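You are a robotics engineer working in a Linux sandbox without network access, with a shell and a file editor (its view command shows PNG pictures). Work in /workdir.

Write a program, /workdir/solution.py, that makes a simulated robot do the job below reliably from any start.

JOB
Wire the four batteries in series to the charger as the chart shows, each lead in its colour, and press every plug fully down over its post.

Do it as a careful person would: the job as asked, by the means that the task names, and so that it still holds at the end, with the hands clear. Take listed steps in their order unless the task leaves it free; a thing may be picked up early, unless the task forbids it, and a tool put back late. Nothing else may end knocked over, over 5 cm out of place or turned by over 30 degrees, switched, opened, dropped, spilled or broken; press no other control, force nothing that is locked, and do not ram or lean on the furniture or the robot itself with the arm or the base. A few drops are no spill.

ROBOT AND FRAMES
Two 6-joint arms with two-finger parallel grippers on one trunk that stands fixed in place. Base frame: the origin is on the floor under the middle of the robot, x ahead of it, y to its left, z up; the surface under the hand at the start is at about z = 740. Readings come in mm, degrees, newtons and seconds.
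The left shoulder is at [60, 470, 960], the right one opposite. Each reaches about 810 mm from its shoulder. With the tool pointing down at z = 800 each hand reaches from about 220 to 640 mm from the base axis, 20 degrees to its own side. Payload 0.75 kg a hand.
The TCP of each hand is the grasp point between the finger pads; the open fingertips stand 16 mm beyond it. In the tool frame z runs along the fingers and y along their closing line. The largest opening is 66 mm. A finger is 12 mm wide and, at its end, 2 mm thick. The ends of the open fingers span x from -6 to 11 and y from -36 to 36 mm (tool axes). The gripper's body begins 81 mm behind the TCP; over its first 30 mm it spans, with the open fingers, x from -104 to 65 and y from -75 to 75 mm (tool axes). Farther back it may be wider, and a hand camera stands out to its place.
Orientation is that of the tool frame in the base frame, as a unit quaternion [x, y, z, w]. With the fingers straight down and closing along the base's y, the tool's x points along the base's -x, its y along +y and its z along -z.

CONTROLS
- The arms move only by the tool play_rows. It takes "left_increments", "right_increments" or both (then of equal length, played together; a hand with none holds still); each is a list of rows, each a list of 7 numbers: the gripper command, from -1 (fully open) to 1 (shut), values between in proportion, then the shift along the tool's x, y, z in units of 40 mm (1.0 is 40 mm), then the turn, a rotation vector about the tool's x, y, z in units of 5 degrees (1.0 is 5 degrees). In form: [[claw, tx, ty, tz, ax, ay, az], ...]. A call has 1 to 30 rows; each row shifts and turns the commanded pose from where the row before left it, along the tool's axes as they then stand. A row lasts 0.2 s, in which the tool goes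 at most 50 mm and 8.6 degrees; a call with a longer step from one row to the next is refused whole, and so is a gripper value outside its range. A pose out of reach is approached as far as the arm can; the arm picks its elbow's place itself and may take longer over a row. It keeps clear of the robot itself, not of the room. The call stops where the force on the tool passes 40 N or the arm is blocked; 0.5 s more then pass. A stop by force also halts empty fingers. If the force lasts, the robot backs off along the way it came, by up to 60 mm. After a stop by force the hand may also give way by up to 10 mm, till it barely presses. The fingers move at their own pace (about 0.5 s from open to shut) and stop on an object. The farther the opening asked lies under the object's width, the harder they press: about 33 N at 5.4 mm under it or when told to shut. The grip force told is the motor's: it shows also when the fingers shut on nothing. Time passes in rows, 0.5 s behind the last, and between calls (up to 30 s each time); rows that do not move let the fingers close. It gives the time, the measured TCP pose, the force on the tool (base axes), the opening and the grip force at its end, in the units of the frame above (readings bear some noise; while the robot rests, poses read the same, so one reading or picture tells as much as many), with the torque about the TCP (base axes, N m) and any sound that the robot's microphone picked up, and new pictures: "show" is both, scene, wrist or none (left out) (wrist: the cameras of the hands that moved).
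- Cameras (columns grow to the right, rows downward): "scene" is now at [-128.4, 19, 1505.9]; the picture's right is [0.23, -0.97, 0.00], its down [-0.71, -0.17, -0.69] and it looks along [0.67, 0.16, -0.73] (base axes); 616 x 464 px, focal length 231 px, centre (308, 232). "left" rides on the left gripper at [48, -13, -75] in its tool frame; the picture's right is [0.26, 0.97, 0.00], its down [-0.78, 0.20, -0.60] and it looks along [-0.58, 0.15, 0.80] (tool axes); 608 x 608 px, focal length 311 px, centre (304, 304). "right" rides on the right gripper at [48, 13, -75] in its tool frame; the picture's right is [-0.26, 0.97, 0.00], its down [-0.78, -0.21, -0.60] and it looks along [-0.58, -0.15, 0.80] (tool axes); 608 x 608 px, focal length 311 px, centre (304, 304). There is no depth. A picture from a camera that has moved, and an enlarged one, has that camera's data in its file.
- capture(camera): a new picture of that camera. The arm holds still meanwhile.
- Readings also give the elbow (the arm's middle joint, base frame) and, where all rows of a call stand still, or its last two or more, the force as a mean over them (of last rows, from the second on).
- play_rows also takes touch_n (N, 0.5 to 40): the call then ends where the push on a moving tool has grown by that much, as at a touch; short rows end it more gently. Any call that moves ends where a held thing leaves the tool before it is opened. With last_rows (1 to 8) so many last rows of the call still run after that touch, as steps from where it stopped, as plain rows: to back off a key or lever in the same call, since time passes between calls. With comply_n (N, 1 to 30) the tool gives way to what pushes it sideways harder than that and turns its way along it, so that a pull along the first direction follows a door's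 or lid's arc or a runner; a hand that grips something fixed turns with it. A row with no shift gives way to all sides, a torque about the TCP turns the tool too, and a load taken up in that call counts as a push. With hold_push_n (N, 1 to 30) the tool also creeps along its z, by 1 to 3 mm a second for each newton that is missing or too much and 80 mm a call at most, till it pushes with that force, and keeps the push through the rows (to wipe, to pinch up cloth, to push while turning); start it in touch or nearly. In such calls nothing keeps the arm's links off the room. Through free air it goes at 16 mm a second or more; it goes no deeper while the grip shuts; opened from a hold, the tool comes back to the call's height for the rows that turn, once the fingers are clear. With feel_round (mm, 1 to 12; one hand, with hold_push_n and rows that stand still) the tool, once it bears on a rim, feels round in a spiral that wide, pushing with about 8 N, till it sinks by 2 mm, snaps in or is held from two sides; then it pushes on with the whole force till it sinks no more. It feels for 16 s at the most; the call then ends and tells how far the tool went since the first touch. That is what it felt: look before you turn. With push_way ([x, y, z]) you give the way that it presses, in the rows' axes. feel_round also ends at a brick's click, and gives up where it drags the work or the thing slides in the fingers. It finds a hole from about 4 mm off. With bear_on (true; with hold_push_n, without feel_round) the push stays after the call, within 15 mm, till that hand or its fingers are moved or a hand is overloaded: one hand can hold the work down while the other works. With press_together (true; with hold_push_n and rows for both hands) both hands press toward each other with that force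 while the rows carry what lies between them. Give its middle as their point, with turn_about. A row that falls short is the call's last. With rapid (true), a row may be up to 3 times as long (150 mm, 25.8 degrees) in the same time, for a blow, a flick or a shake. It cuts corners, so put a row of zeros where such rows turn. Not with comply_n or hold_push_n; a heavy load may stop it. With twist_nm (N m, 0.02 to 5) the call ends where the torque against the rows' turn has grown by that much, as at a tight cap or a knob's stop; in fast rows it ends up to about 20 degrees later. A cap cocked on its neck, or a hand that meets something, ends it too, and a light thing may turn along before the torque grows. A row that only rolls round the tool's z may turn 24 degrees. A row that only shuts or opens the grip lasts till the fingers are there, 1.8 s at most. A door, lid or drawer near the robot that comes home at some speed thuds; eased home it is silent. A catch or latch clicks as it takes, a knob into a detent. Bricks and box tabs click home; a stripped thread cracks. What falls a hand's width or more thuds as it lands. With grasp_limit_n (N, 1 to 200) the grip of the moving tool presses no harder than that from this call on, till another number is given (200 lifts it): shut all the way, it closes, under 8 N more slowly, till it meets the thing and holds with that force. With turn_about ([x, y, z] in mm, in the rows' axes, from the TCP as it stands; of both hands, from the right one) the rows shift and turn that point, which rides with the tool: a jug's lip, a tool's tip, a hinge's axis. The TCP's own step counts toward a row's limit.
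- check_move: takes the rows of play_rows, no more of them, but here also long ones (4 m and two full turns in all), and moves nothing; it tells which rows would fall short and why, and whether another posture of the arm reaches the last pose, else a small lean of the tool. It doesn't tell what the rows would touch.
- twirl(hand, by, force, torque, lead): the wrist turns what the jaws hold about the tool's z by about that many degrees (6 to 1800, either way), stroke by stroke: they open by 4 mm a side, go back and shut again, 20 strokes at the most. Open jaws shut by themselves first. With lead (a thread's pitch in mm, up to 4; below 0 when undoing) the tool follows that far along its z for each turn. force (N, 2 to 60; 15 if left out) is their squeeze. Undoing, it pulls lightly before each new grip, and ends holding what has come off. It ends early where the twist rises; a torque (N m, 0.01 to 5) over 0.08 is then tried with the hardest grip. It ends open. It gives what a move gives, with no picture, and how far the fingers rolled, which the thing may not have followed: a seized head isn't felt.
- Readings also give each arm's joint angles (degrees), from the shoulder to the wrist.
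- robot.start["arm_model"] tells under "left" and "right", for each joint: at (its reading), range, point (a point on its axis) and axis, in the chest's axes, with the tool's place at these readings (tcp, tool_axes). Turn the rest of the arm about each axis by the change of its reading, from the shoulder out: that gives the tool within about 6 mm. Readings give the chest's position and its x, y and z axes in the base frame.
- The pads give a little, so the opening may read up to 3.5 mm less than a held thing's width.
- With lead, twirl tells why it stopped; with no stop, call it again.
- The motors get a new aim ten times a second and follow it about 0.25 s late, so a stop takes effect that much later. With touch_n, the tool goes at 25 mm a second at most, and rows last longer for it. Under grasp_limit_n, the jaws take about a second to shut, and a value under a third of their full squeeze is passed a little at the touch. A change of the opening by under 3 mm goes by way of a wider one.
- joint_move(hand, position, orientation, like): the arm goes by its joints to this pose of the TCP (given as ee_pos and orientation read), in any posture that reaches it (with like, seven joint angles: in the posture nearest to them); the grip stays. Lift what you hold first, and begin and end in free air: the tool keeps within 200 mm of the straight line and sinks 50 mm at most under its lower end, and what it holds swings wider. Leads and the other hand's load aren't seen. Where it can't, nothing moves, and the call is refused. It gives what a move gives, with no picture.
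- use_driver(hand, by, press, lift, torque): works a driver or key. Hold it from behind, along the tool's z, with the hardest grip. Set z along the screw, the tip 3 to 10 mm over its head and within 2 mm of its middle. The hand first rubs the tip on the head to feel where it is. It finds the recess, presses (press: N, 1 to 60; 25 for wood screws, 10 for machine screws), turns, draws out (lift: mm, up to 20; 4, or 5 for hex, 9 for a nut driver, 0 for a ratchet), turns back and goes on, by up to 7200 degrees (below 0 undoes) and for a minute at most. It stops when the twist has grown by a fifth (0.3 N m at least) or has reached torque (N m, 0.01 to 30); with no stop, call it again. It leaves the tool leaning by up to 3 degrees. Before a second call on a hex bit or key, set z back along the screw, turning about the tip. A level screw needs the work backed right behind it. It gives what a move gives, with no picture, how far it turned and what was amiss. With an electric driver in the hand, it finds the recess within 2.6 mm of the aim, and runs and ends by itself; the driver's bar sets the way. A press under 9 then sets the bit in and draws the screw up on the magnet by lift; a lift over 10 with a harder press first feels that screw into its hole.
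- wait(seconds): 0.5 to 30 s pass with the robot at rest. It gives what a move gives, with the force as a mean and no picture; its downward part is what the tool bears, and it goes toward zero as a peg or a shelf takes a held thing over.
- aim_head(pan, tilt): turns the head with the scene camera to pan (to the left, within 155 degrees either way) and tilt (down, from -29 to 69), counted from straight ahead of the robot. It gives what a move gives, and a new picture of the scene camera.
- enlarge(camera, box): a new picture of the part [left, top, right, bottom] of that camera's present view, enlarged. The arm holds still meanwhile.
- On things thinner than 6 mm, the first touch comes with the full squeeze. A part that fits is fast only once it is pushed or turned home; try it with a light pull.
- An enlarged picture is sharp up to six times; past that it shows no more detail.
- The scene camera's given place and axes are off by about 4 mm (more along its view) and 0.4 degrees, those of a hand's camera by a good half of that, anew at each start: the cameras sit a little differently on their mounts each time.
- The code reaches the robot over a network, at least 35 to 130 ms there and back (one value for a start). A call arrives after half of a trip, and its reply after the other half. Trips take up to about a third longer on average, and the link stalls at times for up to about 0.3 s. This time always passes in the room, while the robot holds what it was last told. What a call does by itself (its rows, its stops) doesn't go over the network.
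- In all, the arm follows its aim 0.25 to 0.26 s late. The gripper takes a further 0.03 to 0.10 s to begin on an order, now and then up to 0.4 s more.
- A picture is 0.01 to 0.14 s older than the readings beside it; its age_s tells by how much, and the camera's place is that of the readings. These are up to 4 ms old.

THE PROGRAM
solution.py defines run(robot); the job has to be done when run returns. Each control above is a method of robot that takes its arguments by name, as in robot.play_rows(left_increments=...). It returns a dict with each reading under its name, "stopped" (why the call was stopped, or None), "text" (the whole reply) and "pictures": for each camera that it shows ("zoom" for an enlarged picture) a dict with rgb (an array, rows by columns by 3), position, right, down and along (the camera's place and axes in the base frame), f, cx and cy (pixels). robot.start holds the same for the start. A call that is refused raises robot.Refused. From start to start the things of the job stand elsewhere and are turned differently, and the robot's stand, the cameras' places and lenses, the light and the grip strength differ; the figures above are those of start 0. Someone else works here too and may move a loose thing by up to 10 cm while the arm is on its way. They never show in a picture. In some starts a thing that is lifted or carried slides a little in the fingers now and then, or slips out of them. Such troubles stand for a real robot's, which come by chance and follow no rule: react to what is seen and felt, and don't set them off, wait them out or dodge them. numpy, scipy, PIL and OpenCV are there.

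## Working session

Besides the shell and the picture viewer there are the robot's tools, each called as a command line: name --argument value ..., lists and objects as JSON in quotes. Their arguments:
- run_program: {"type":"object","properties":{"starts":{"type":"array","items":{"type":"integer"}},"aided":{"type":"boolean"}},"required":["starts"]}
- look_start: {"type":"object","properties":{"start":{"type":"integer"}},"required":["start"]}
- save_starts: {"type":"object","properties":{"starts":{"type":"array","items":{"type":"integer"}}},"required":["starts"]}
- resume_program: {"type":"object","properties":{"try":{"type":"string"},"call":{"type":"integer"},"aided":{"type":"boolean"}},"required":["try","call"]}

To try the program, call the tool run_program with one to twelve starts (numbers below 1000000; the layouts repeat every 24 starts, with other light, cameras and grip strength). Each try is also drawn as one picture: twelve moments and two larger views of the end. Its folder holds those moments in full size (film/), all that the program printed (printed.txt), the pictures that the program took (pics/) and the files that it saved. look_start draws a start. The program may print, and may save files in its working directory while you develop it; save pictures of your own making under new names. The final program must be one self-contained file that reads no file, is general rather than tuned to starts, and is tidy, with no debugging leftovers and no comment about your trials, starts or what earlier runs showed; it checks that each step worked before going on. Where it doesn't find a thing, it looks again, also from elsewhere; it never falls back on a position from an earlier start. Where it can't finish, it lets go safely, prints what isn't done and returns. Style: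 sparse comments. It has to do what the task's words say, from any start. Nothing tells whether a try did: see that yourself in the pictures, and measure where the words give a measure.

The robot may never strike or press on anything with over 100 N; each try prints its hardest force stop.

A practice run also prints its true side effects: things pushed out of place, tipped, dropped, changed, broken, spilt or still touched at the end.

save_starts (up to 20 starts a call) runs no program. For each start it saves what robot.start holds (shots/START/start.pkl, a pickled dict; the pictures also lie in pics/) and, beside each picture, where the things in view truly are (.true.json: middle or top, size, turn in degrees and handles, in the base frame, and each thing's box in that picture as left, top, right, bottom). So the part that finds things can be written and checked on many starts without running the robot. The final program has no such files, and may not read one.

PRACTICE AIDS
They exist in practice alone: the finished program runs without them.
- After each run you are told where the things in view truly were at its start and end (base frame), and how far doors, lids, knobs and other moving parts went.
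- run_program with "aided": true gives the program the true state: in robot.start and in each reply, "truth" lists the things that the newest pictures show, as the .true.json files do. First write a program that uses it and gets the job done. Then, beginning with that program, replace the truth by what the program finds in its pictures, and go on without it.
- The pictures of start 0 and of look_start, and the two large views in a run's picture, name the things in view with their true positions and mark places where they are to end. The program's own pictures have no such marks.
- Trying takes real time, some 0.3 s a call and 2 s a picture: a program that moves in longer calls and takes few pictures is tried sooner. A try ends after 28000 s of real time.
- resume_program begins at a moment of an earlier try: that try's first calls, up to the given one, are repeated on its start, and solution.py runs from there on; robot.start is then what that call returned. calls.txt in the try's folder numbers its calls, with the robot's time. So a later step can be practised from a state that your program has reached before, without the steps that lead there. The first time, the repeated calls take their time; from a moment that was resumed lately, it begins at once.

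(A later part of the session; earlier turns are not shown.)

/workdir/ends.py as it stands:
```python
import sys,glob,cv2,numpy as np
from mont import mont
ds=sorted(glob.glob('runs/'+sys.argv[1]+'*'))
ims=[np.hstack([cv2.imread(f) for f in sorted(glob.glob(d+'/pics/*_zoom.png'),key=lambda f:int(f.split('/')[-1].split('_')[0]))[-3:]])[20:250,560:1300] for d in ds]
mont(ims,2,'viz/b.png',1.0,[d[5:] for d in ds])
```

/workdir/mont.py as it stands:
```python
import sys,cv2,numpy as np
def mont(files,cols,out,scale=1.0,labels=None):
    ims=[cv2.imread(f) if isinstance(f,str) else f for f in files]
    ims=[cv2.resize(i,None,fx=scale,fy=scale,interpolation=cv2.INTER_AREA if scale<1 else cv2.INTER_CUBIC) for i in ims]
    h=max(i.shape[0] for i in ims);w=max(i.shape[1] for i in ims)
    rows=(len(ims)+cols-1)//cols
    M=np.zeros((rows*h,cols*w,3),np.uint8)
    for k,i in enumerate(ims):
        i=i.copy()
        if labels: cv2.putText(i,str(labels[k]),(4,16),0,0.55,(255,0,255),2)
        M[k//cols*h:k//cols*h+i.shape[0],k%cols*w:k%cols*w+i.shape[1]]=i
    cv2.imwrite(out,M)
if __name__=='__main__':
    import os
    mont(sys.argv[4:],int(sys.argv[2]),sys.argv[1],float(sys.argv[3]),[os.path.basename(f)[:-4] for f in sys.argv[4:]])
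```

View /workdir/viz/b.png

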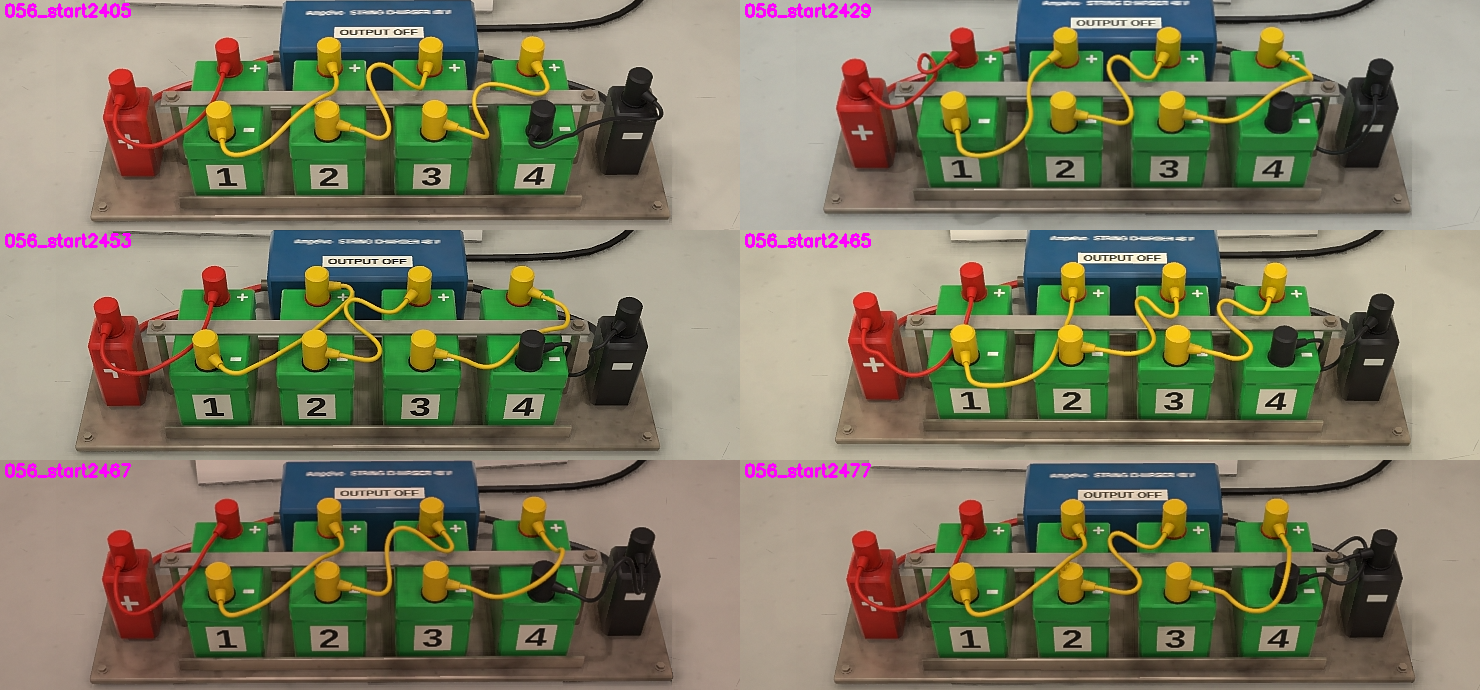

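```bash
cd /workdir && sed -n 1,520p solution.py
```

```text
"""Wire four batteries in series to their charger.

The head's camera finds the rack and the leads, and a hand's camera guides each plug onto its post, where it is
pressed home. The bench is surveyed anew before every step, so what has moved, slipped or risen is dealt with.
"""
from contextlib import suppress
from itertools import combinations, product

import cv2
import numpy as np
from scipy.spatial.transform import Rotation as Rot

# ---------------------------------------------------------------- geometry (mm, degrees, 4x4 poses)

UP = np.array([0.0, 0.0, 1.0])


def norm(v):
    return np.sqrt(np.einsum('...i,...i', v, v))


def unit(v):
    v = np.asarray(v, float)
    return v / (norm(v)[..., None] + 1e-12)


def ramp(x, lo, hi):
    return np.clip((x - lo) / (hi - lo), 0, 1)


def wrap(a):
    return (a + 180) % 360 - 180


def heading(v):
    return np.degrees(np.arctan2(v[..., 1], v[..., 0]))


def toward(azimuth):
    return turned(azimuth)[:3, 0]


def angle(a, b):
    return np.degrees(np.arccos(np.clip(unit(a) @ unit(b), -1, 1)))


def frame(R=np.eye(3), p=(0, 0, 0)):
    T = np.eye(4)
    T[:3, :3], T[:3, 3] = R, p
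    return T


def turned(azimuth, p=(0, 0, 0), back=0.0):
    return frame(Rot.from_euler('ZY', [azimuth, -back], degrees=True).as_matrix(), p)


def ori(azimuth=0.0, tilt=0.0):
    """The tool pointing down, its tip swung by tilt toward azimuth."""
    return Rot.from_euler('ZY', [azimuth, 180 - tilt], degrees=True).as_matrix()


def swing(a, b):
    return Rot.from_rotvec(unit(np.cross(a, b)) * angle(a, b), degrees=True).as_matrix()


def inv(T):
    return frame(T[:3, :3].T, -T[:3, :3].T @ T[:3, 3])


def apply(T, P):
    return np.asarray(P, float) @ T[:3, :3].T + T[:3, 3]


def shifted(T, d):
    return frame(T[:3, :3], T[:3, 3] + d)


def between(A, B, t):
    turn = Rot.from_matrix(A[:3, :3].T @ B[:3, :3]).as_rotvec()
    return frame(A[:3, :3] @ Rot.from_rotvec(turn * t).as_matrix(), A[:3, 3] + (B[:3, 3] - A[:3, 3]) * t)


def gap(A, B):
    return norm(A[:3, 3] - B[:3, 3]), np.degrees(Rot.from_matrix(A[:3, :3].T @ B[:3, :3]).magnitude())


def lathe(profile, n=36):
    around = np.arange(n) * 2 * np.pi / n
    return np.array([[r * np.cos(a), r * np.sin(a), z] for r, z in profile for a in around])


def box(x0, x1, y0, y1, z0, z1):
    return np.array([[x, y, z] for x in (x0, x1) for y in (y0, y1) for z in (z0, z1)], float)


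def bevelled(a, b, z0, z1, c):
    return np.vstack([box(c - a, a - c, c - b, b - c, z0, z1), box(-a, a, c - b, b - c, z0 + c, z1 - c),
                      box(c - a, a - c, -b, b, z0 + c, z1 - c)])


def lattice(x0, x1, y0, y1, z0, z1, step=26):
    axes = [np.linspace(a, b, int(np.ceil((b - a) / step)) + 1) for a, b in ((x0, x1), (y0, y1), (z0, z1))]
    return np.stack(np.meshgrid(*axes), -1).reshape(-1, 3)


# ---------------------------------------------------------------- fitting shapes to pictures

class View:
    """A white-balanced picture with its camera."""

    def __init__(self, pic):
        R = Rot.from_matrix(np.column_stack([pic['right'], pic['down'], pic['along']])).as_matrix()
        self.T = frame(R, pic['position'])
        self.f = float(pic['f'])
        self.c = np.array([pic['cx'], pic['cy']], float) - 0.5
        rgb = np.asarray(pic['rgb'])[:, :, :3].astype(np.float32)
        self.h, self.w = rgb.shape[:2]
        px = rgb[::4, ::4].reshape(-1, 3)
        hi, lo = px.max(1), px.min(1)
        pale = px[(hi - lo < 0.38 * hi) & (hi > 0.55 * np.percentile(hi, 90))]
        grey = np.median(pale, 0) if len(pale) > 50 else np.full(3, 150.0)
        self.rgb = rgb / grey.astype(np.float32)
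        self.hidden = np.zeros((self.h, self.w), np.uint8)
        r, g, b = cv2.split(cv2.GaussianBlur(self.rgb, (0, 0), 0.7))
        hi = np.maximum(np.maximum(r, g), b)
        level = hi + 0.08
        sat = (hi - np.minimum(np.minimum(r, g), b)) / level
        self.map = {
            'green': ramp((g - np.maximum(r, b)) / level, 0.10, 0.30),
            'red': ramp((r - np.maximum(g, b)) / level, 0.32, 0.50),
            'yellow': ramp((np.minimum(r, g) - b) / level, 0.22, 0.42) * ramp((r - g) / level, -0.15, -0.05),
            'black': ramp(hi, 0.50, 0.32) * ramp(sat, 0.38, 0.22),
            'grey': ramp(hi, 0.36, 0.52) * ramp(sat, 0.42, 0.22)}

    @property
    def eye(self):
        return self.T[:3, 3]

    def project(self, P):
        Q = (P - self.eye) @ self.T[:3, :3]
        return Q[..., :2] / np.maximum(Q[..., 2:], 1.0) * self.f + self.c

    def scale(self, p):
        return self.f / max((p - self.eye) @ self.T[:3, 2], 1.0)

    def ray(self, uv):
        d = (np.asarray(uv, float) - self.c) / self.f
        return unit(np.concatenate([d, np.ones_like(d[..., :1])], -1) @ self.T[:3, :3].T)

    def on_plane(self, uv, z):
        d = self.ray(uv)
        return self.eye + d * (z - self.eye[2]) / d[..., 2:]

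    def dull(self, scale):
        """Count the highlights on black things as black, given the pixels to a millimetre."""
        disc = cv2.getStructuringElement(cv2.MORPH_ELLIPSE, (2 * int(4 * scale) + 1,) * 2)
        closed = cv2.morphologyEx(self.map['black'] * (self.hidden == 0), cv2.MORPH_CLOSE, disc)
        self.map['black'] = np.maximum(self.map['black'], np.minimum(closed, ramp(self.rgb.max(2), 0.72, 0.58)))

    def mask(self, *bodies, grow=0):
        mask = np.zeros_like(self.hidden)
        for P in bodies:
            P = P[(P - self.eye) @ self.T[:3, 2] > 4]
            if len(P) > 2:
                hull = cv2.convexHull(np.clip(self.project(P) * 4, -2e4, 2e4).astype(np.int32))
                cv2.fillConvexPoly(mask, hull, 1, shift=2)
                if grow:
                    cv2.polylines(mask, [hull], True, 1, 2 * grow, shift=2)
        return mask


def sample(img, uv):
    uv = uv.astype(np.float32)
    return cv2.remap(img, uv[..., 0], uv[..., 1], cv2.INTER_LINEAR, borderMode=cv2.BORDER_REPLICATE)


def outline(view, P, spacing=3.0):
    """Points on the silhouette of the convex body P, and their outward normals in the picture."""
    if ((P - view.eye) @ view.T[:3, 2]).min() < 15:
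        return np.zeros((0, 3)), np.zeros((0, 2))
    uv = view.project(P)
    this = cv2.convexHull(uv.astype(np.float32), returnPoints=False)[:, 0]
    following = np.roll(this, -1)
    edge = uv[following] - uv[this]
    length = norm(edge) + 1e-9
    ends = np.cumsum(length)
    n = int(np.clip(ends[-1] / spacing, 8, 300))
    s = (np.arange(n) + 0.5) * ends[-1] / n
    k = np.searchsorted(ends, s)
    t = (1 - (ends[k] - s) / length[k])[:, None]
    points = P[this[k]] * (1 - t) + P[following[k]] * t
    normals = unit(edge[k][:, ::-1] * [1, -1])
    return points, normals * np.sign(np.sum(normals * (view.project(points) - uv[this].mean(0)), 1))[:, None]


def find_edges(view, uv, normals, inside, outside, reach):
    """Offset along each normal to the nearest step out of the inside colour, and its strength."""
    steps = np.arange(-reach - 4, reach + 5)
    grid = uv[:, None] + steps[None, :, None] * normals[:, None]

    def fall(colour):
        m = sample(view.map[colour], grid)
        return (m[:, 1:-7] + m[:, 2:-6] + m[:, 3:-5] - m[:, 5:-3] - m[:, 6:-2] - m[:, 7:-1]) / 3

    score = np.minimum(fall(inside), -fall(outside)) if outside else fall(inside)
    blocked = sample(view.hidden, grid)
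    score *= (blocked[:, 1:-7] == 0) & (blocked[:, 7:-1] == 0)
    offsets = steps[4:-4]
    best = np.argmax(score * (1 - 0.4 * (offsets / (reach + 1)) ** 2), 1)
    at = uv + offsets[best][:, None] * normals
    fine = np.arange(-3, 3.01, 0.5)
    profile = sample(view.rgb, at[:, None] + fine[None, :, None] * normals[:, None])
    slope = np.einsum('nkc,nc->nk', np.diff(profile, axis=1), profile[:, -1] - profile[:, 0])
    slope = np.maximum(slope, 0) ** 2 + 1e-12
    shift = slope @ (fine[:-1] + 0.25) / slope.sum(1)
    return offsets[best] + shift, ramp(score[np.arange(len(uv)), best], 0.3, 0.6)


def match(view, parts, T, pivot, reach, joined):
    """Edge offsets along the model's outline, their weights, and how they change with its pose."""
    found = [np.zeros((0, 8))]
    bodies = [apply(T, part[0]) for part in parts]
    for body, (_, inside, outside) in zip(bodies, parts):
        points, normals = outline(view, body)
        uv = view.project(points)
        keep = (uv > 4).all(1) & (uv < [view.w - 5, view.h - 5]).all(1)
        if keep.any():
            keep &= sample(view.hidden, uv[None])[0] == 0
        for other in bodies if joined else ():
            if other is not body:
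                hull = cv2.convexHull(view.project(other).astype(np.float32))
                keep &= np.array([cv2.pointPolygonTest(hull, tuple(p), True) < -1.5 for p in uv], bool)
        if keep.any():
            points, normals = points[keep], normals[keep]
            offset, weight = find_edges(view, uv[keep], normals, inside, outside, reach)
            q = (points - view.eye) @ view.T[:3, :3]
            push = np.column_stack([normals, -np.sum(normals * q[:, :2], 1) / q[:, 2]]) * view.f / q[:, 2:]
            push = push @ view.T[:3, :3].T
            found.append(np.column_stack([push, np.cross(points - pivot, push), offset, weight]))
    found = np.vstack(found)
    return found[:, :6], found[:, 6], found[:, 7]


def fit(views, parts, poses, slack, reaches, pivot=(0, 0, 0), starts=None, joined=False):
    """Move a model till its outline lies on the edges in the pictures.

    It has one orientation, but a place of its own in each view. slack is how far (mm, degrees) it may
    be from the given poses. Returns the new poses and, for each view, the points matched and looked for.
    """
    n = len(views)
    now = list(starts or poses)
    prior = np.diag(np.append(np.full(3 * n, slack[0]), np.radians(np.ones(3) * slack[1])) ** -2.0)
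    for reach in reaches:
        centres = [apply(T, pivot) for T in now]
        terms = [match(view, parts, T, c, reach, joined) for view, T, c in zip(views, now, centres)]
        J = np.vstack([np.hstack([np.kron(np.eye(n)[i], t[0][:, :3]), t[0][:, 3:]]) for i, t in enumerate(terms)])
        offset, weight = (np.concatenate([t[k] for t in terms]) for k in (1, 2))
        drift = np.concatenate([c - apply(T, pivot) for c, T in zip(centres, poses)]
                               + [Rot.from_matrix(now[0][:3, :3] @ poses[0][:3, :3].T).as_rotvec()])
        step = np.zeros(3 * n + 3)
        for width in reach / np.arange(1, 5):
            trust = weight / (1 + ((offset - J @ step) / max(width, 0.6)) ** 2) ** 2
            step = np.linalg.solve(J.T @ (J * trust[:, None]) + prior, J.T @ (trust * offset) - prior @ drift)
        R = Rot.from_rotvec(step[-3:]).as_matrix()
        now = [frame(R, c + d - R @ c) @ T for T, c, d in zip(now, centres, step.reshape(-1, 3))]
    hits = np.split(weight * np.exp(-(offset - J @ step) ** 2), np.cumsum([len(t[1]) for t in terms])[:-1])
    return now, np.array([[h.sum(), len(h)] for h in hits])


def align(view, parts, T, span):
    """Turn T about the camera to where, within span pixels, its edges match best."""
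    size, pad = 2 * span + 1, 2 * span + 8
    soft = {name: np.pad(cv2.GaussianBlur(view.map[name], (0, 0), 1.5) * (view.hidden == 0), pad)
            for name in {name for part in parts for name in part[1:] if name}}

    def window(name, p):
        x, y = np.round(p).astype(int) + pad - span
        return soft[name][y:y + size, x:x + size]

    score, spots = np.zeros((size, size), np.float32), []
    for P, inside, outside in parts:
        points, normals = outline(view, apply(T, P), 5)
        for p, n in zip(view.project(points), 3 * normals):
            if -span < p[0] < view.w + span and -span < p[1] < view.h + span:
                score += window(inside, p - n) * (window(outside, p + n) if outside else 1 - window(inside, p + n))
                spots.append(p)
    if not spots:
        return T
    k = np.arange(-span, span + 1) / span
    score *= 1 - 0.15 * (k[:, None] ** 2 + k[None] ** 2)
    y, x = np.unravel_index(score.argmax(), score.shape)
    middle = np.median(spots, 0)
    R = swing(view.ray(middle), view.ray(middle + [x - span, y - span]))
    return frame(R, view.eye - R @ view.eye) @ T


# ---------------------------------------------------------------- the things

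TABLE = 740.0
EDGE, SIDE = 280.0, 630.0  # x of the table's front edge, and y of its sides
TOP = 93.0  # battery lids above the table
SEAT = TOP + 17  # middle of a plug that is home
SPAN = 220.0  # a stretched lead, from plug to plug

# The rack's frame: origin on the table under its middle, x to the rear, y to the left.
BATTERIES = (142.5, 47.5, -47.5, -142.5)
POSTS = {'charger +': (0.0, 235.0), 'charger -': (0.0, -235.0),
         **{f'{n} {sign}': (x, y) for n, y in enumerate(BATTERIES, 1) for sign, x in (('-', -42.0), ('+', 42.0))}}

# The chart, from right to left so that no lead arches over a post still to be used; nearer post first.
CHART = [('black', '4 -', 'charger -'), ('yellow', '3 -', '4 +'), ('yellow', '2 -', '3 +'),
         ('yellow', '1 -', '2 +'), ('red', 'charger +', '1 +')]
OTHER_END = {post: other for _, *posts in CHART for post, other in (posts, posts[::-1])}

# Boxes round the batteries, their bar, the charger's posts, the charger, the tray, the plate and the table.
BLOCKS = np.array([[-56, 56, -177, 177, 0, TOP], [-10, 10, -205, 205, 0, TOP + 5], [-23, 23, 214, 256, 0, TOP],
                   [-23, 23, -256, -214, 0, TOP], [110, 260, -125, 125, 0, 85], [-66, 66, -190, 190, 0, 19],
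                   [-72, 72, -276, 276, 0, 4], [-900, 900, -900, 900, -90, 0]])


def rack_parts():
    """Convex parts of the rack, each with its colour and the colour around it."""
    post = lathe([(4.96, 2), (4.96, 13.9), (4.35, 15.3), (2.9, 15.95)], 24)
    collar = lathe([(12.4, 0), (12.4, 1.95)])
    marks = (box(-40.5, -35.8, -28.4, -18.8, 0, 0), box(37.8, 48, -24.9, -22.5, 0, 0),
             box(41.7, 44.1, -28.9, -18.6, 0, 0), box(-55.4, -55.4, -17.1, 17.1, -62.4, -27.9),
             box(-9.2, 8.4, -34, 34, 2.9, 3.6))
    parts = [(post + [x, y, TOP], 'grey', None) for x, y in POSTS.values()]
    for y in BATTERIES:
        lid = np.array([0, y, TOP])
        parts += [(collar + lid + [-42, 0, 0], 'black', 'green'), (collar + lid + [42, 0, 0], 'red', 'green'),
                  (bevelled(55.5, 34.35, -25, 0, 1.8) + lid, 'green', None)]
        parts += [(mark + lid, 'grey', 'green') for mark in marks]
    for colour, y in (('red', 235), ('black', -235)):
        parts.append((bevelled(22.2, 20.1, 4, TOP - 0.3, 4) + [0, y, 0], colour, None))
    return parts + [(box(-22.5, -22.5, -244, -226, TOP - 30.1, TOP - 21.5), 'grey', 'black')]


RACK = rack_parts()

# A plug's frame: origin in its middle, z to its top, x along the boot where the cable leaves it.
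PLUG = lathe([(10.4, -15), (11, -14.2), (11, 13.2), (10.5, 14.5), (9.2, 15)])
BOOT = lathe([(4.7, 9), (3.0, 20.5)], 16)[:, [2, 0, 1]] - [0, 0, 3]

FINGER = np.array([[x, y, 15.67] for x in (-4.8, 5.16) for y in (0.05, 1.64)]
                  + [[x, y, -32] for x in (-21.19, 15.28) for y in (4.41, 20.81)])
FINGER_ROOT = np.array([[x, y, z] for x, z in ((-28, -50), (22, -48), (20, -62), (-20, -62)) for y in (5.5, 32)])


def fingers(width, shape=FINGER):
    return [(shape + [0, width / 2, 0]) * [1, side, 1] for side in (1, -1)]


def plug_parts(colour):
    return [(PLUG, colour, None), (BOOT, colour, None)]


def resting_height(plug):
    return TABLE + 15 * abs(plug[2, 2]) + 11 * norm(plug[:2, 2])


# ---------------------------------------------------------------- finding the rack, plugs and leads

def find_rack(view):
    """The rack's pose in a view of the whole bench, or None."""
    v, u = np.nonzero(view.map['green'] > 0.5)
    P = view.on_plane(np.column_stack([u, v]), TABLE + TOP)
    P = P[(P[:, 0] < 700) & (abs(P[:, 1]) < 400)]
    if len(P) < 500:
        return None
    near = P[P[:, 0] < np.percentile(P[:, 0], 60)]
    T = turned(-np.degrees(np.arctan(np.polyfit(near[:, 1], near[:, 0], 1)[0])),
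               (np.median(P[:, 0]) + 25, np.mean(np.percentile(near[:, 1], (2, 98))), TABLE))
    T = align(view, RACK, T, 45)
    (T,), score = fit([view], RACK, [T], (20, 3), (14, 10, 8, 5, 3, 2, 2), (0, 0, TOP))
    return T if score[0, 0] > 0.2 * score[0, 1] else None


def blobs(view, colour, radius, allowed):
    """Middles of the patches of a colour that are as thick as a plug, whose radius is given in pixels."""
    mask = ((view.map[colour] > 0.5) & (view.hidden == 0)).astype(np.uint8)
    _, labels, stats, _ = cv2.connectedComponentsWithStats(1 - mask, connectivity=4)
    mask |= (stats[:, cv2.CC_STAT_AREA] < 1.2 * radius ** 2)[labels]
    depth = cv2.distanceTransform(mask, cv2.DIST_L2, 5)
    weight = cv2.GaussianBlur(depth, (0, 0), 0.4 * radius) * (depth > 0.62 * radius) * allowed
    spots = []
    while weight.max() > 0 and len(spots) < 16:
        v, u = np.unravel_index(weight.argmax(), weight.shape)
        if depth[v, u] < 1.7 * radius:
            spots.append(np.array([u, v], float))
        cv2.circle(weight, (int(u), int(v)), int(1.6 * depth[v, u]) + 1, 0, -1)
    return spots


def cylinder(eye, rays, radius, lo, hi):
    """Distance along rays to a cylinder round the z axis (infinite where they miss), and its normals there."""
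    a, b = np.sum(rays[..., :2] ** 2, -1) + 1e-9, np.sum(eye[..., :2] * rays[..., :2], -1)
    half = np.sqrt(np.maximum(b * b - a * (np.sum(eye[..., :2] ** 2, -1) - radius ** 2), 0)) / a
    ends = [(z - eye[..., 2]) / (rays[..., 2] + 1e-9) for z in (lo, hi)]
    side, end = -b / a - half, np.minimum(*ends)
    t = np.maximum(side, end)
    normals = np.where((side > end)[..., None], (eye + t[..., None] * rays) * [1, 1, 0] / radius, -np.sign(rays) * UP)
    return np.where(t < np.minimum(side + 2 * half, np.maximum(*ends)), t, np.inf), normals


def mismatch(view, colour, poses):
    """How badly each pose explains the plug's patch of colour and the shading in it; 1 is not at all."""
    middle = poses[0, :3, 3]
    grid = np.mgrid[-26:26.1:1.3, -26:26.1:1.3].reshape(2, -1).T
    uv = view.project(middle) + grid[norm(grid) < 26] * view.scale(middle)
    uv = uv[sample(view.hidden, uv[None])[0] == 0]
    inside = sample(view.map[colour], uv[None])[0] if len(uv) else np.zeros(0)
    if (inside > 0.5).sum() < 30:
        return np.ones(len(poses))
    light = np.log(sample(view.rgb, uv[None])[0].max(1) + 0.03)
    inner = sample(cv2.erode(view.map[colour], np.ones((3, 3))), uv[None])[0] > 0.5
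    R = poses[:, :3, :3]
    eye, rays = (view.eye - poses[:, None, :3, 3]) @ R, view.ray(uv) @ R
    t, normals = cylinder(eye, rays, 11, -15, 15)
    P = eye + np.minimum(t, 1e4)[..., None] * rays
    r = norm(P[..., :2])
    hole, rim = (P[..., 2] < -14.9) & (r < 5.5), (abs(P[..., 2]) > 13) & (r > 9)
    rim |= (P[..., 2] < -14.9) & (abs(r - 6.5) < 1)
    for radius, lo, hi in ((4.3, 9, 15), (3.4, 15, 20.5), (2.5, 20.5, 28)):
        s, n = cylinder((eye + 3 * UP)[..., [1, 2, 0]], rays[..., [1, 2, 0]], radius, lo, hi)
        normals = np.where((s < t)[..., None], n[..., [2, 0, 1]], normals)
        hole, rim, t = hole & (s >= t), rim & (s >= t), np.minimum(s, t)
    hit = np.isfinite(t)
    # Brightness goes with the way a surface faces, and falls toward the table.
    n = normals @ np.swapaxes(R, 1, 2)
    h = np.where(hit, view.eye[2] + np.minimum(t, 1e4) * view.ray(uv)[:, 2] - middle[2], 0)[..., None] / 15
    X = np.concatenate([n, n * n, n * np.roll(n, 1, -1), h, h * h], -1)
    spread = np.mean(abs(light - np.median(light[inside > 0.5]))[inside > 0.5]) + 0.02
    weight = hit * inner * ~hole * ~rim
    for _ in range(2):
        W = np.swapaxes(X * weight[..., None], 1, 2)
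        off = light - (X @ np.linalg.solve(W @ X + 0.05 * np.eye(11), (W @ light)[..., None]))[..., 0]
        weight = weight / (1 + (off / spread) ** 2)
    shade = np.where(hole, ramp(off, -0.2, 0), 1 - np.exp(-(1.6 * off / spread) ** 2))
    shade = np.where(inner & ~rim, shade, 0.25)
    return np.where(hit, 1 - inside * (1 - shade), inside).sum(1) / inside.sum()


def fit_plug(views, centres, colour, anchor=None):
    """Poses of a plug that may lie any way up near the given centres, and the share of its outline seen.

    anchor is where the other end of its lead is held, if it is.
    """
    def refined(parts, R, near, reaches, slack=40):
        poses, score = fit(views, parts, [frame(R, p) for p in centres], (8, slack), reaches,
                           starts=[frame(R, T[:3, 3]) for T in near], joined=True)
        return np.mean(score[:, 0] / (score[:, 1] + 6)), poses

    def doubt(poses, turns):
        turn = poses[0] @ turns
        cost = np.mean([mismatch(view, colour, T @ turns) for view, T in zip(views, poses)], 0)
        cost += 0.3 * ramp(turn[:, 2, 0], -0.35, -0.6) + 0.1 * ramp(turn[:, 2, 2], -0.3, -0.7)
        if anchor is not None:
            cost += 0.1 * ramp(turn[:, :3, 0] @ unit(anchor - centres[0]), 0.3, -0.3)
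        return cost - 0.02 * (turn[:, 2, 2] > 0.98) - 0.02 * (abs(turn[:, 2, 2]) < 0.05)

    parts = plug_parts(colour)
    reach = int(np.clip(4 * views[-1].scale(centres[-1]), 5, 14))
    leans = [(0, 0)] + [(a, 45) for a in range(0, 360, 60)] + [(a, 90) for a in range(0, 180, 45)]
    bodies = [refined(parts[:1], turned(a, back=b)[:3, :3], [frame(p=p) for p in centres], (reach, reach // 2, 3, 2))
              for a, b in leans]
    bodies.sort(key=lambda body: -body[0])
    # The outline is nearly the same whichever end is nearer.
    (share, best), ray = bodies[0], unit(centres[-1] - views[-1].eye)
    bodies.insert(1, refined(parts[:1], swing(UP, best[0][:3, 2] - 2 * ray * (ray @ best[0][:3, 2])), best, (3, 2)))
    distinct = []
    for body in (body for body in bodies if body[0] > 0.7 * share or body is bodies[0]):
        if all(abs(body[1][0][:3, 2] @ other[0][:3, 2]) < 0.96 for _, other in distinct):
            distinct.append(body)
    turns = np.array([turned(0, back=flip) @ turned(a) for flip in (0, 180) for a in range(0, 360, 10)])
    results = []
    for share, poses in distinct[:3]:
        slack = 40
        if abs(poses[0][2, 2]) < 0.35:  # it lies flat, unless the outline is plainly against that
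            flat_share, flat = refined(parts[:1], swing(UP, poses[0][:3, 2] * [1, 1, 0]), poses, (3, 2), 0.5)
            if flat_share >= 0.5 * share:
                poses, slack = flat, 0.5
        cost = doubt(poses, turns)
        for k in cost.reshape(2, -1).argmin(1) + [0, len(turns) // 2]:
            share, found = refined(parts, (poses[0] @ turns[k])[:3, :3], poses, (4, 3, 2, 2), slack)
            results.append((doubt(found, turns[:1])[0] - 0.3 * share, found, share))
    return min(results, key=lambda result: result[0])[1:]


def kinked(curve):
    """From 0 to 1 as a curve bends more sharply than a cable does."""
    steps = np.diff(curve, axis=0)
    return ramp(np.max(norm(np.diff(unit(steps), axis=0)) / norm(steps[1:])), 0.08, 0.3)


def arch(A, B):
    """A smooth curve of the cable's length from plug A to plug B."""
    a, b = apply(A, (21, 0, -3)), apply(B, (21, 0, -3))
    t = np.linspace(0, 1, 37)[:, None]
    curves = [(1 - t) ** 3 * a + 3 * t * (1 - t) ** 2 * (a + k * A[:3, 0]) + 3 * t * t * (1 - t) * (b + k * B[:3, 0])
              + t ** 3 * b for k in range(30, 170, 10)]
    return min(curves, key=lambda P: abs(norm(np.diff(P, axis=0)).sum() - (SPAN - 42)) + 50 * kinked(P))


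def trace(view, colour, A, B):
    """The best way for a cable from plug A to plug B through the picture, and the share of it in colour."""
    curve = arch(A, B)
    uv = view.project(curve)
    normals = unit(np.gradient(uv, axis=0))[:, ::-1] * [1, -1]
    aside = np.arange(-40, 41) * view.scale(curve[0])
    grid = uv[:, None] + aside[None, :, None] * normals[:, None]
    seen = sample(cv2.GaussianBlur(view.map[colour], (0, 0), 1.0), grid)
    jump = np.subtract.outer(np.arange(81), np.arange(81))
    total, back = -0.1 * (np.arange(81) - 40.0) ** 2, []
    for row in seen[1:]:
        options = total[None] - 0.012 * jump ** 2
        back.append(options.argmax(1))
        total = options.max(1) + row
    path = [np.argmax(total - 0.1 * (np.arange(81) - 40.0) ** 2)]
    for came in back[::-1]:
```

run_program --starts '[3000,3001,3002,3003,3004,3005]'

```text
start 3000: the program ran to its end; ended at 799 s after 412 calls; force stops 0; side effects: none; picture: runs/057_start3000/film.png
truly, at the start (base frame, mm): red lead middle [422.0, 259.0, 746.0]; red plug middle [407.0, 364.0, 755.0], turned -85.0 degrees; red plug middle [426.0, 154.0, 755.0], turned 95.0 degrees; yellow lead middle [364.0, 142.0, 746.0]; yellow plug middle [381.0, 246.0, 755.0], turned -97.0 degrees; yellow plug middle [354.0, 37.0, 755.0], turned 82.0 degrees; yellow lead middle [409.0, -6.0, 746.0]; yellow plug middle [405.0, 99.0, 755.0], turned -90.0 degrees; yellow plug middle [405.0, -112.0, 755.0], turned 88.0 degrees; yellow lead middle [362.0, -153.0, 746.0]; yellow plug middle [402.0, -55.0, 755.0], turned -110.0 degrees; yellow plug middle [333.0, -254.0, 755.0], turned 70.0 degrees; black lead middle [372.0, -203.0, 746.0]; black plug middle [327.0, -107.0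, 755.0], turned -67.0 degrees; black plug middle [408.0, -302.0, 755.0], turned 113.0 degrees
truly, at the end (base frame, mm): red lead middle [522.0, 186.0, 845.0]; red plug middle [551.0, 226.0, 850.0], turned 168.0 degrees; red plug middle [593.0, 135.0, 850.0], turned 145.0 degrees; yellow lead middle [504.0, 73.0, 844.0]; yellow plug middle [509.0, 132.0, 850.0], turned -169.0 degrees; yellow plug middle [593.0, 38.0, 850.0], turned 172.0 degrees; yellow lead middle [516.0, -45.0, 854.0]; yellow plug middle [512.0, 33.0, 850.0], turned -104.0 degrees; yellow plug middle [593.0, -59.0, 850.0], turned -167.0 degrees; yellow lead middle [517.0, -144.0, 845.0]; yellow plug middle [512.0, -62.0, 850.0], turned -100.0 degrees; yellow plug middle [593.0, -154.0, 850.0], turned -162.0 degrees; black lead middle [529.0, -203.0, 820.0]; black plug middle [552.0, -242.0, 850.0], turned 137.0 degrees; black plug middle [514.0, -157.0, 850.0], turned -81.0 degrees
Starting the step anew: the red plug does not go onto 1 +
All plugs are down on their posts.

start 3001: the program ran to its end; ended at 608 s after 329 calls; force stops 0; side effects: none; picture: runs/057_start3001/film.png
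truly, at the start (base frame, mm): red lead middle [451.0, 249.0, 746.0]; red plug middle [486.0, 348.0, 755.0], turned -112.0 degrees; red plug middle [406.0, 153.0, 755.0], turned 68.0 degrees; yellow lead middle [335.0, 137.0, 746.0]; yellow plug middle [357.0, 240.0, 755.0], turned -100.0 degrees; yellow plug middle [320.0, 33.0, 755.0], turned 80.0 degrees; yellow lead middle [433.0, -6.0, 746.0]; yellow plug middle [425.0, 99.0, 755.0], turned -88.0 degrees; yellow plug middle [433.0, -112.0, 755.0], turned 92.0 degrees; yellow lead middle [358.0, -104.0, 746.0]; yellow plug middle [382.0, -1.0, 755.0], turned -100.0 degrees; yellow plug middle [343.0, -208.0, 755.0], turned 80.0 degrees; black lead middle [405.0, -289.0, 746.0]; black plug middle [414.0, -184.0, 755.0], turned -97.0 degrees; black plug middle [387.0, -393.0, 755.0], turned 83.0 degrees
truly, at the end (base frame, mm): red lead middle [518.0, 175.0, 845.0]; red plug middle [550.0, 225.0, 850.0], turned 179.0 degrees; red plug middle [593.0, 133.0, 850.0], turned 173.0 degrees; yellow lead middle [505.0, 74.0, 841.0]; yellow plug middle [509.0, 132.0, 850.0], turned -169.0 degrees; yellow plug middle [593.0, 38.0, 850.0], turned 167.0 degrees; yellow lead middle [542.0, -17.0, 844.0]; yellow plug middle [512.0, 33.0, 850.0], turned -103.0 degrees; yellow plug middle [593.0, -55.0, 850.0], turned 153.0 degrees; yellow lead middle [512.0, -126.0, 838.0]; yellow plug middle [593.0, -152.0, 850.0], turned 175.0 degrees; yellow plug middle [512.0, -62.0, 850.0], turned -101.0 degrees; black lead middle [516.0, -205.0, 819.0]; black plug middle [552.0, -242.0, 850.0], turned 140.0 degrees; black plug middle [513.0, -157.0, 850.0], turned -91.0 degrees
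All plugs are down on their posts.

start 3002: the program ran to its end; ended at 744 s after 367 calls; force stops 0; side effects: none; picture: runs/057_start3002/film.png
truly, at the start (base frame, mm): red lead middle [447.0, 259.0, 746.0]; red plug middle [448.0, 364.0, 755.0], turned -93.0 degrees; red plug middle [437.0, 154.0, 755.0], turned 87.0 degrees; yellow lead middle [318.0, 140.0, 746.0]; yellow plug middle [334.0, 244.0, 755.0], turned -96.0 degrees; yellow plug middle [310.0, 35.0, 755.0], turned 84.0 degrees; yellow lead middle [419.0, 45.0, 746.0]; yellow plug middle [392.0, 147.0, 755.0], turned -77.0 degrees; yellow plug middle [438.0, -59.0, 755.0], turned 103.0 degrees; yellow lead middle [370.0, -77.0, 746.0]; yellow plug middle [376.0, 28.0, 755.0], turned -91.0 degrees; yellow plug middle [374.0, -183.0, 755.0], turned 89.0 degrees; black lead middle [449.0, -339.0, 746.0]; black plug middle [384.0, -256.0, 755.0], turned -55.0 degrees; black plug middle [506.0, -428.0, 755.0], turned 125.0 degrees
truly, at the end (base frame, mm): red lead middle [526.0, 189.0, 837.0]; red plug middle [550.0, 226.0, 850.0], turned 173.0 degrees; red plug middle [594.0, 136.0, 850.0], turned 129.0 degrees; yellow lead middle [509.0, 71.0, 842.0]; yellow plug middle [593.0, 36.0, 850.0], turned -161.0 degrees; yellow plug middle [509.0, 132.0, 850.0], turned -176.0 degrees; yellow lead middle [549.0, -10.0, 845.0]; yellow plug middle [512.0, 33.0, 850.0], turned -99.0 degrees; yellow plug middle [593.0, -55.0, 850.0], turned 147.0 degrees; yellow lead middle [541.0, -132.0, 845.0]; yellow plug middle [594.0, -155.0, 850.0], turned -140.0 degrees; yellow plug middle [512.0, -62.0, 850.0], turned -101.0 degrees; black lead middle [536.0, -212.0, 834.0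]; black plug middle [513.0, -157.0, 850.0], turned -92.0 degrees; black plug middle [551.0, -243.0, 850.0], turned 160.0 degrees
Starting the step anew: the left arm stopped: stopped in row 12 (left hand): the held thing left the tool; the commanded pose is now the measured one
Starting the step anew: the red plug cannot go onto charger + the way it is held
All plugs are down on their posts.

start 3003: the program ran to its end; ended at 683 s after 365 calls; force stops 0; side effects: none; picture: runs/057_start3003/film.png
truly, at the start (base frame, mm): red lead middle [477.0, 270.0, 746.0]; red plug middle [520.0, 367.0, 755.0], turned -117.0 degrees; red plug middle [426.0, 178.0, 755.0], turned 63.0 degrees; yellow lead middle [313.0, 43.0, 746.0]; yellow plug middle [312.0, 149.0, 755.0], turned -87.0 degrees; yellow plug middle [322.0, -62.0, 755.0], turned 93.0 degrees; yellow lead middle [401.0, -15.0, 746.0]; yellow plug middle [378.0, 88.0, 755.0], turned -79.0 degrees; yellow plug middle [414.0, -120.0, 755.0], turned 99.0 degrees; yellow lead middle [389.0, -135.0, 746.0]; yellow plug middle [398.0, -30.0, 755.0], turned -90.0 degrees; yellow plug middle [389.0, -240.0, 755.0], turned 87.0 degrees; black lead middle [404.0, -279.0, 746.0]; black plug middle [409.0, -174.0, 755.0], turned -95.0 degrees; black plug middle [389.0, -384.0, 755.0], turned 85.0 degrees
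truly, at the end (base frame, mm): red lead middle [518.0, 177.0, 843.0]; red plug middle [550.0, 225.0, 850.0], turned 176.0 degrees; red plug middle [593.0, 133.0, 850.0], turned 171.0 degrees; yellow lead middle [511.0, 65.0, 855.0]; yellow plug middle [593.0, 36.0, 850.0], turned -158.0 degrees; yellow plug middle [509.0, 131.0, 850.0], turned -166.0 degrees; yellow lead middle [540.0, -24.0, 845.0]; yellow plug middle [513.0, 33.0, 850.0], turned -94.0 degrees; yellow plug middle [593.0, -57.0, 850.0], turned 174.0 degrees; yellow lead middle [545.0, -130.0, 843.0]; yellow plug middle [593.0, -152.0, 850.0], turned 176.0 degrees; yellow plug middle [513.0, -62.0, 850.0], turned -91.0 degrees; black lead middle [498.0, -220.0, 861.0]; black plug middle [551.0, -244.0, 850.0], turned 161.0 degrees; black plug middle [511.0, -157.0, 850.0], turned -119.0 degrees
All plugs are down on their posts.

start 3004: the program ran to its end; ended at 725 s after 365 calls; force stops 0; side effects: none; picture: runs/057_start3004/film.png
truly, at the start (base frame, mm): red lead middle [342.0, 265.0, 746.0]; red plug middle [348.0, 370.0, 755.0], turned -96.0 degrees; red plug middle [327.0, 160.0, 755.0], turned 84.0 degrees; yellow lead middle [356.0, 164.0, 746.0]; yellow plug middle [398.0, 261.0, 755.0], turned -111.0 degrees; yellow plug middle [322.0, 64.0, 755.0], turned 69.0 degrees; yellow lead middle [425.0, 44.0, 746.0]; yellow plug middle [422.0, 149.0, 755.0], turned -91.0 degrees; yellow plug middle [419.0, -62.0, 755.0], turned 89.0 degrees; yellow lead middle [333.0, -148.0, 746.0]; yellow plug middle [327.0, -43.0, 755.0], turned -84.0 degrees; yellow plug middle [349.0, -253.0, 755.0], turned 96.0 degrees; black lead middle [395.0, -220.0, 746.0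]; black plug middle [440.0, -125.0, 755.0], turned -118.0 degrees; black plug middle [342.0, -311.0, 755.0], turned 62.0 degrees
truly, at the end (base frame, mm): red lead middle [520.0, 171.0, 847.0]; red plug middle [550.0, 225.0, 850.0], turned 179.0 degrees; red plug middle [593.0, 132.0, 850.0], turned -170.0 degrees; yellow lead middle [511.0, 66.0, 854.0]; yellow plug middle [593.0, 36.0, 850.0], turned -160.0 degrees; yellow plug middle [509.0, 131.0, 850.0], turned -164.0 degrees; yellow lead middle [545.0, -10.0, 845.0]; yellow plug middle [512.0, 34.0, 850.0], turned -106.0 degrees; yellow plug middle [593.0, -55.0, 850.0], turned 156.0 degrees; yellow lead middle [513.0, -125.0, 840.0]; yellow plug middle [593.0, -151.0, 850.0], turned 168.0 degrees; yellow plug middle [512.0, -62.0, 850.0], turned -102.0 degrees; black lead middle [521.0, -203.0, 819.0]; black plug middle [552.0, -241.0, 850.0], turned 130.0 degrees; black plug middle [513.0, -157.0, 850.0], turned -87.0 degrees
Starting the step anew: the yellow plug does not go onto 4 +
All plugs are down on their posts.

start 3005: the program ran to its end; ended at 728 s after 375 calls; force stops 0; side effects: none; picture: runs/057_start3005/film.png
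truly, at the start (base frame, mm): red lead middle [447.0, 306.0, 746.0]; red plug middle [472.0, 408.0, 755.0], turned -107.0 degrees; red plug middle [411.0, 206.0, 755.0], turned 73.0 degrees; yellow lead middle [358.0, 156.0, 746.0]; yellow plug middle [339.0, 259.0, 755.0], turned -77.0 degrees; yellow plug middle [386.0, 54.0, 755.0], turned 103.0 degrees; yellow lead middle [409.0, 33.0, 746.0]; yellow plug middle [382.0, 136.0, 755.0], turned -77.0 degrees; yellow plug middle [428.0, -70.0, 755.0], turned 103.0 degrees; yellow lead middle [359.0, -176.0, 746.0]; yellow plug middle [384.0, -73.0, 755.0], turned -102.0 degrees; yellow plug middle [342.0, -280.0, 755.0], turned 79.0 degrees; black lead middle [331.0, -266.0, 745.0]; black plug middle [322.0, -161.0, 755.0], turned -89.0 degrees; black plug middle [331.0, -371.0, 755.0], turned 94.0 degrees
truly, at the end (base frame, mm): red lead middle [519.0, 173.0, 846.0]; red plug middle [550.0, 225.0, 850.0], turned 178.0 degrees; red plug middle [592.0, 133.0, 850.0], turned 179.0 degrees; yellow lead middle [512.0, 64.0, 839.0]; yellow plug middle [593.0, 35.0, 850.0], turned -150.0 degrees; yellow plug middle [509.0, 131.0, 850.0], turned -152.0 degrees; yellow lead middle [538.0, -22.0, 845.0]; yellow plug middle [512.0, 33.0, 850.0], turned -102.0 degrees; yellow plug middle [593.0, -56.0, 850.0], turned 168.0 degrees; yellow lead middle [540.0, -114.0, 844.0]; yellow plug middle [593.0, -150.0, 850.0], turned 153.0 degrees; yellow plug middle [512.0, -62.0, 850.0], turned -101.0 degrees; black lead middle [519.0, -214.0, 848.0]; black plug middle [551.0, -245.0, 850.0], turned -179.0 degrees; black plug middle [511.0, -156.0, 850.0], turned -112.0 degrees
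Starting the step anew: the rack is not in sight
All plugs are down on their posts.
```

```bash
cd /workdir && python3 ends.py 057 && cp viz/b.png viz/b057.png
```

```text
(no output)
```

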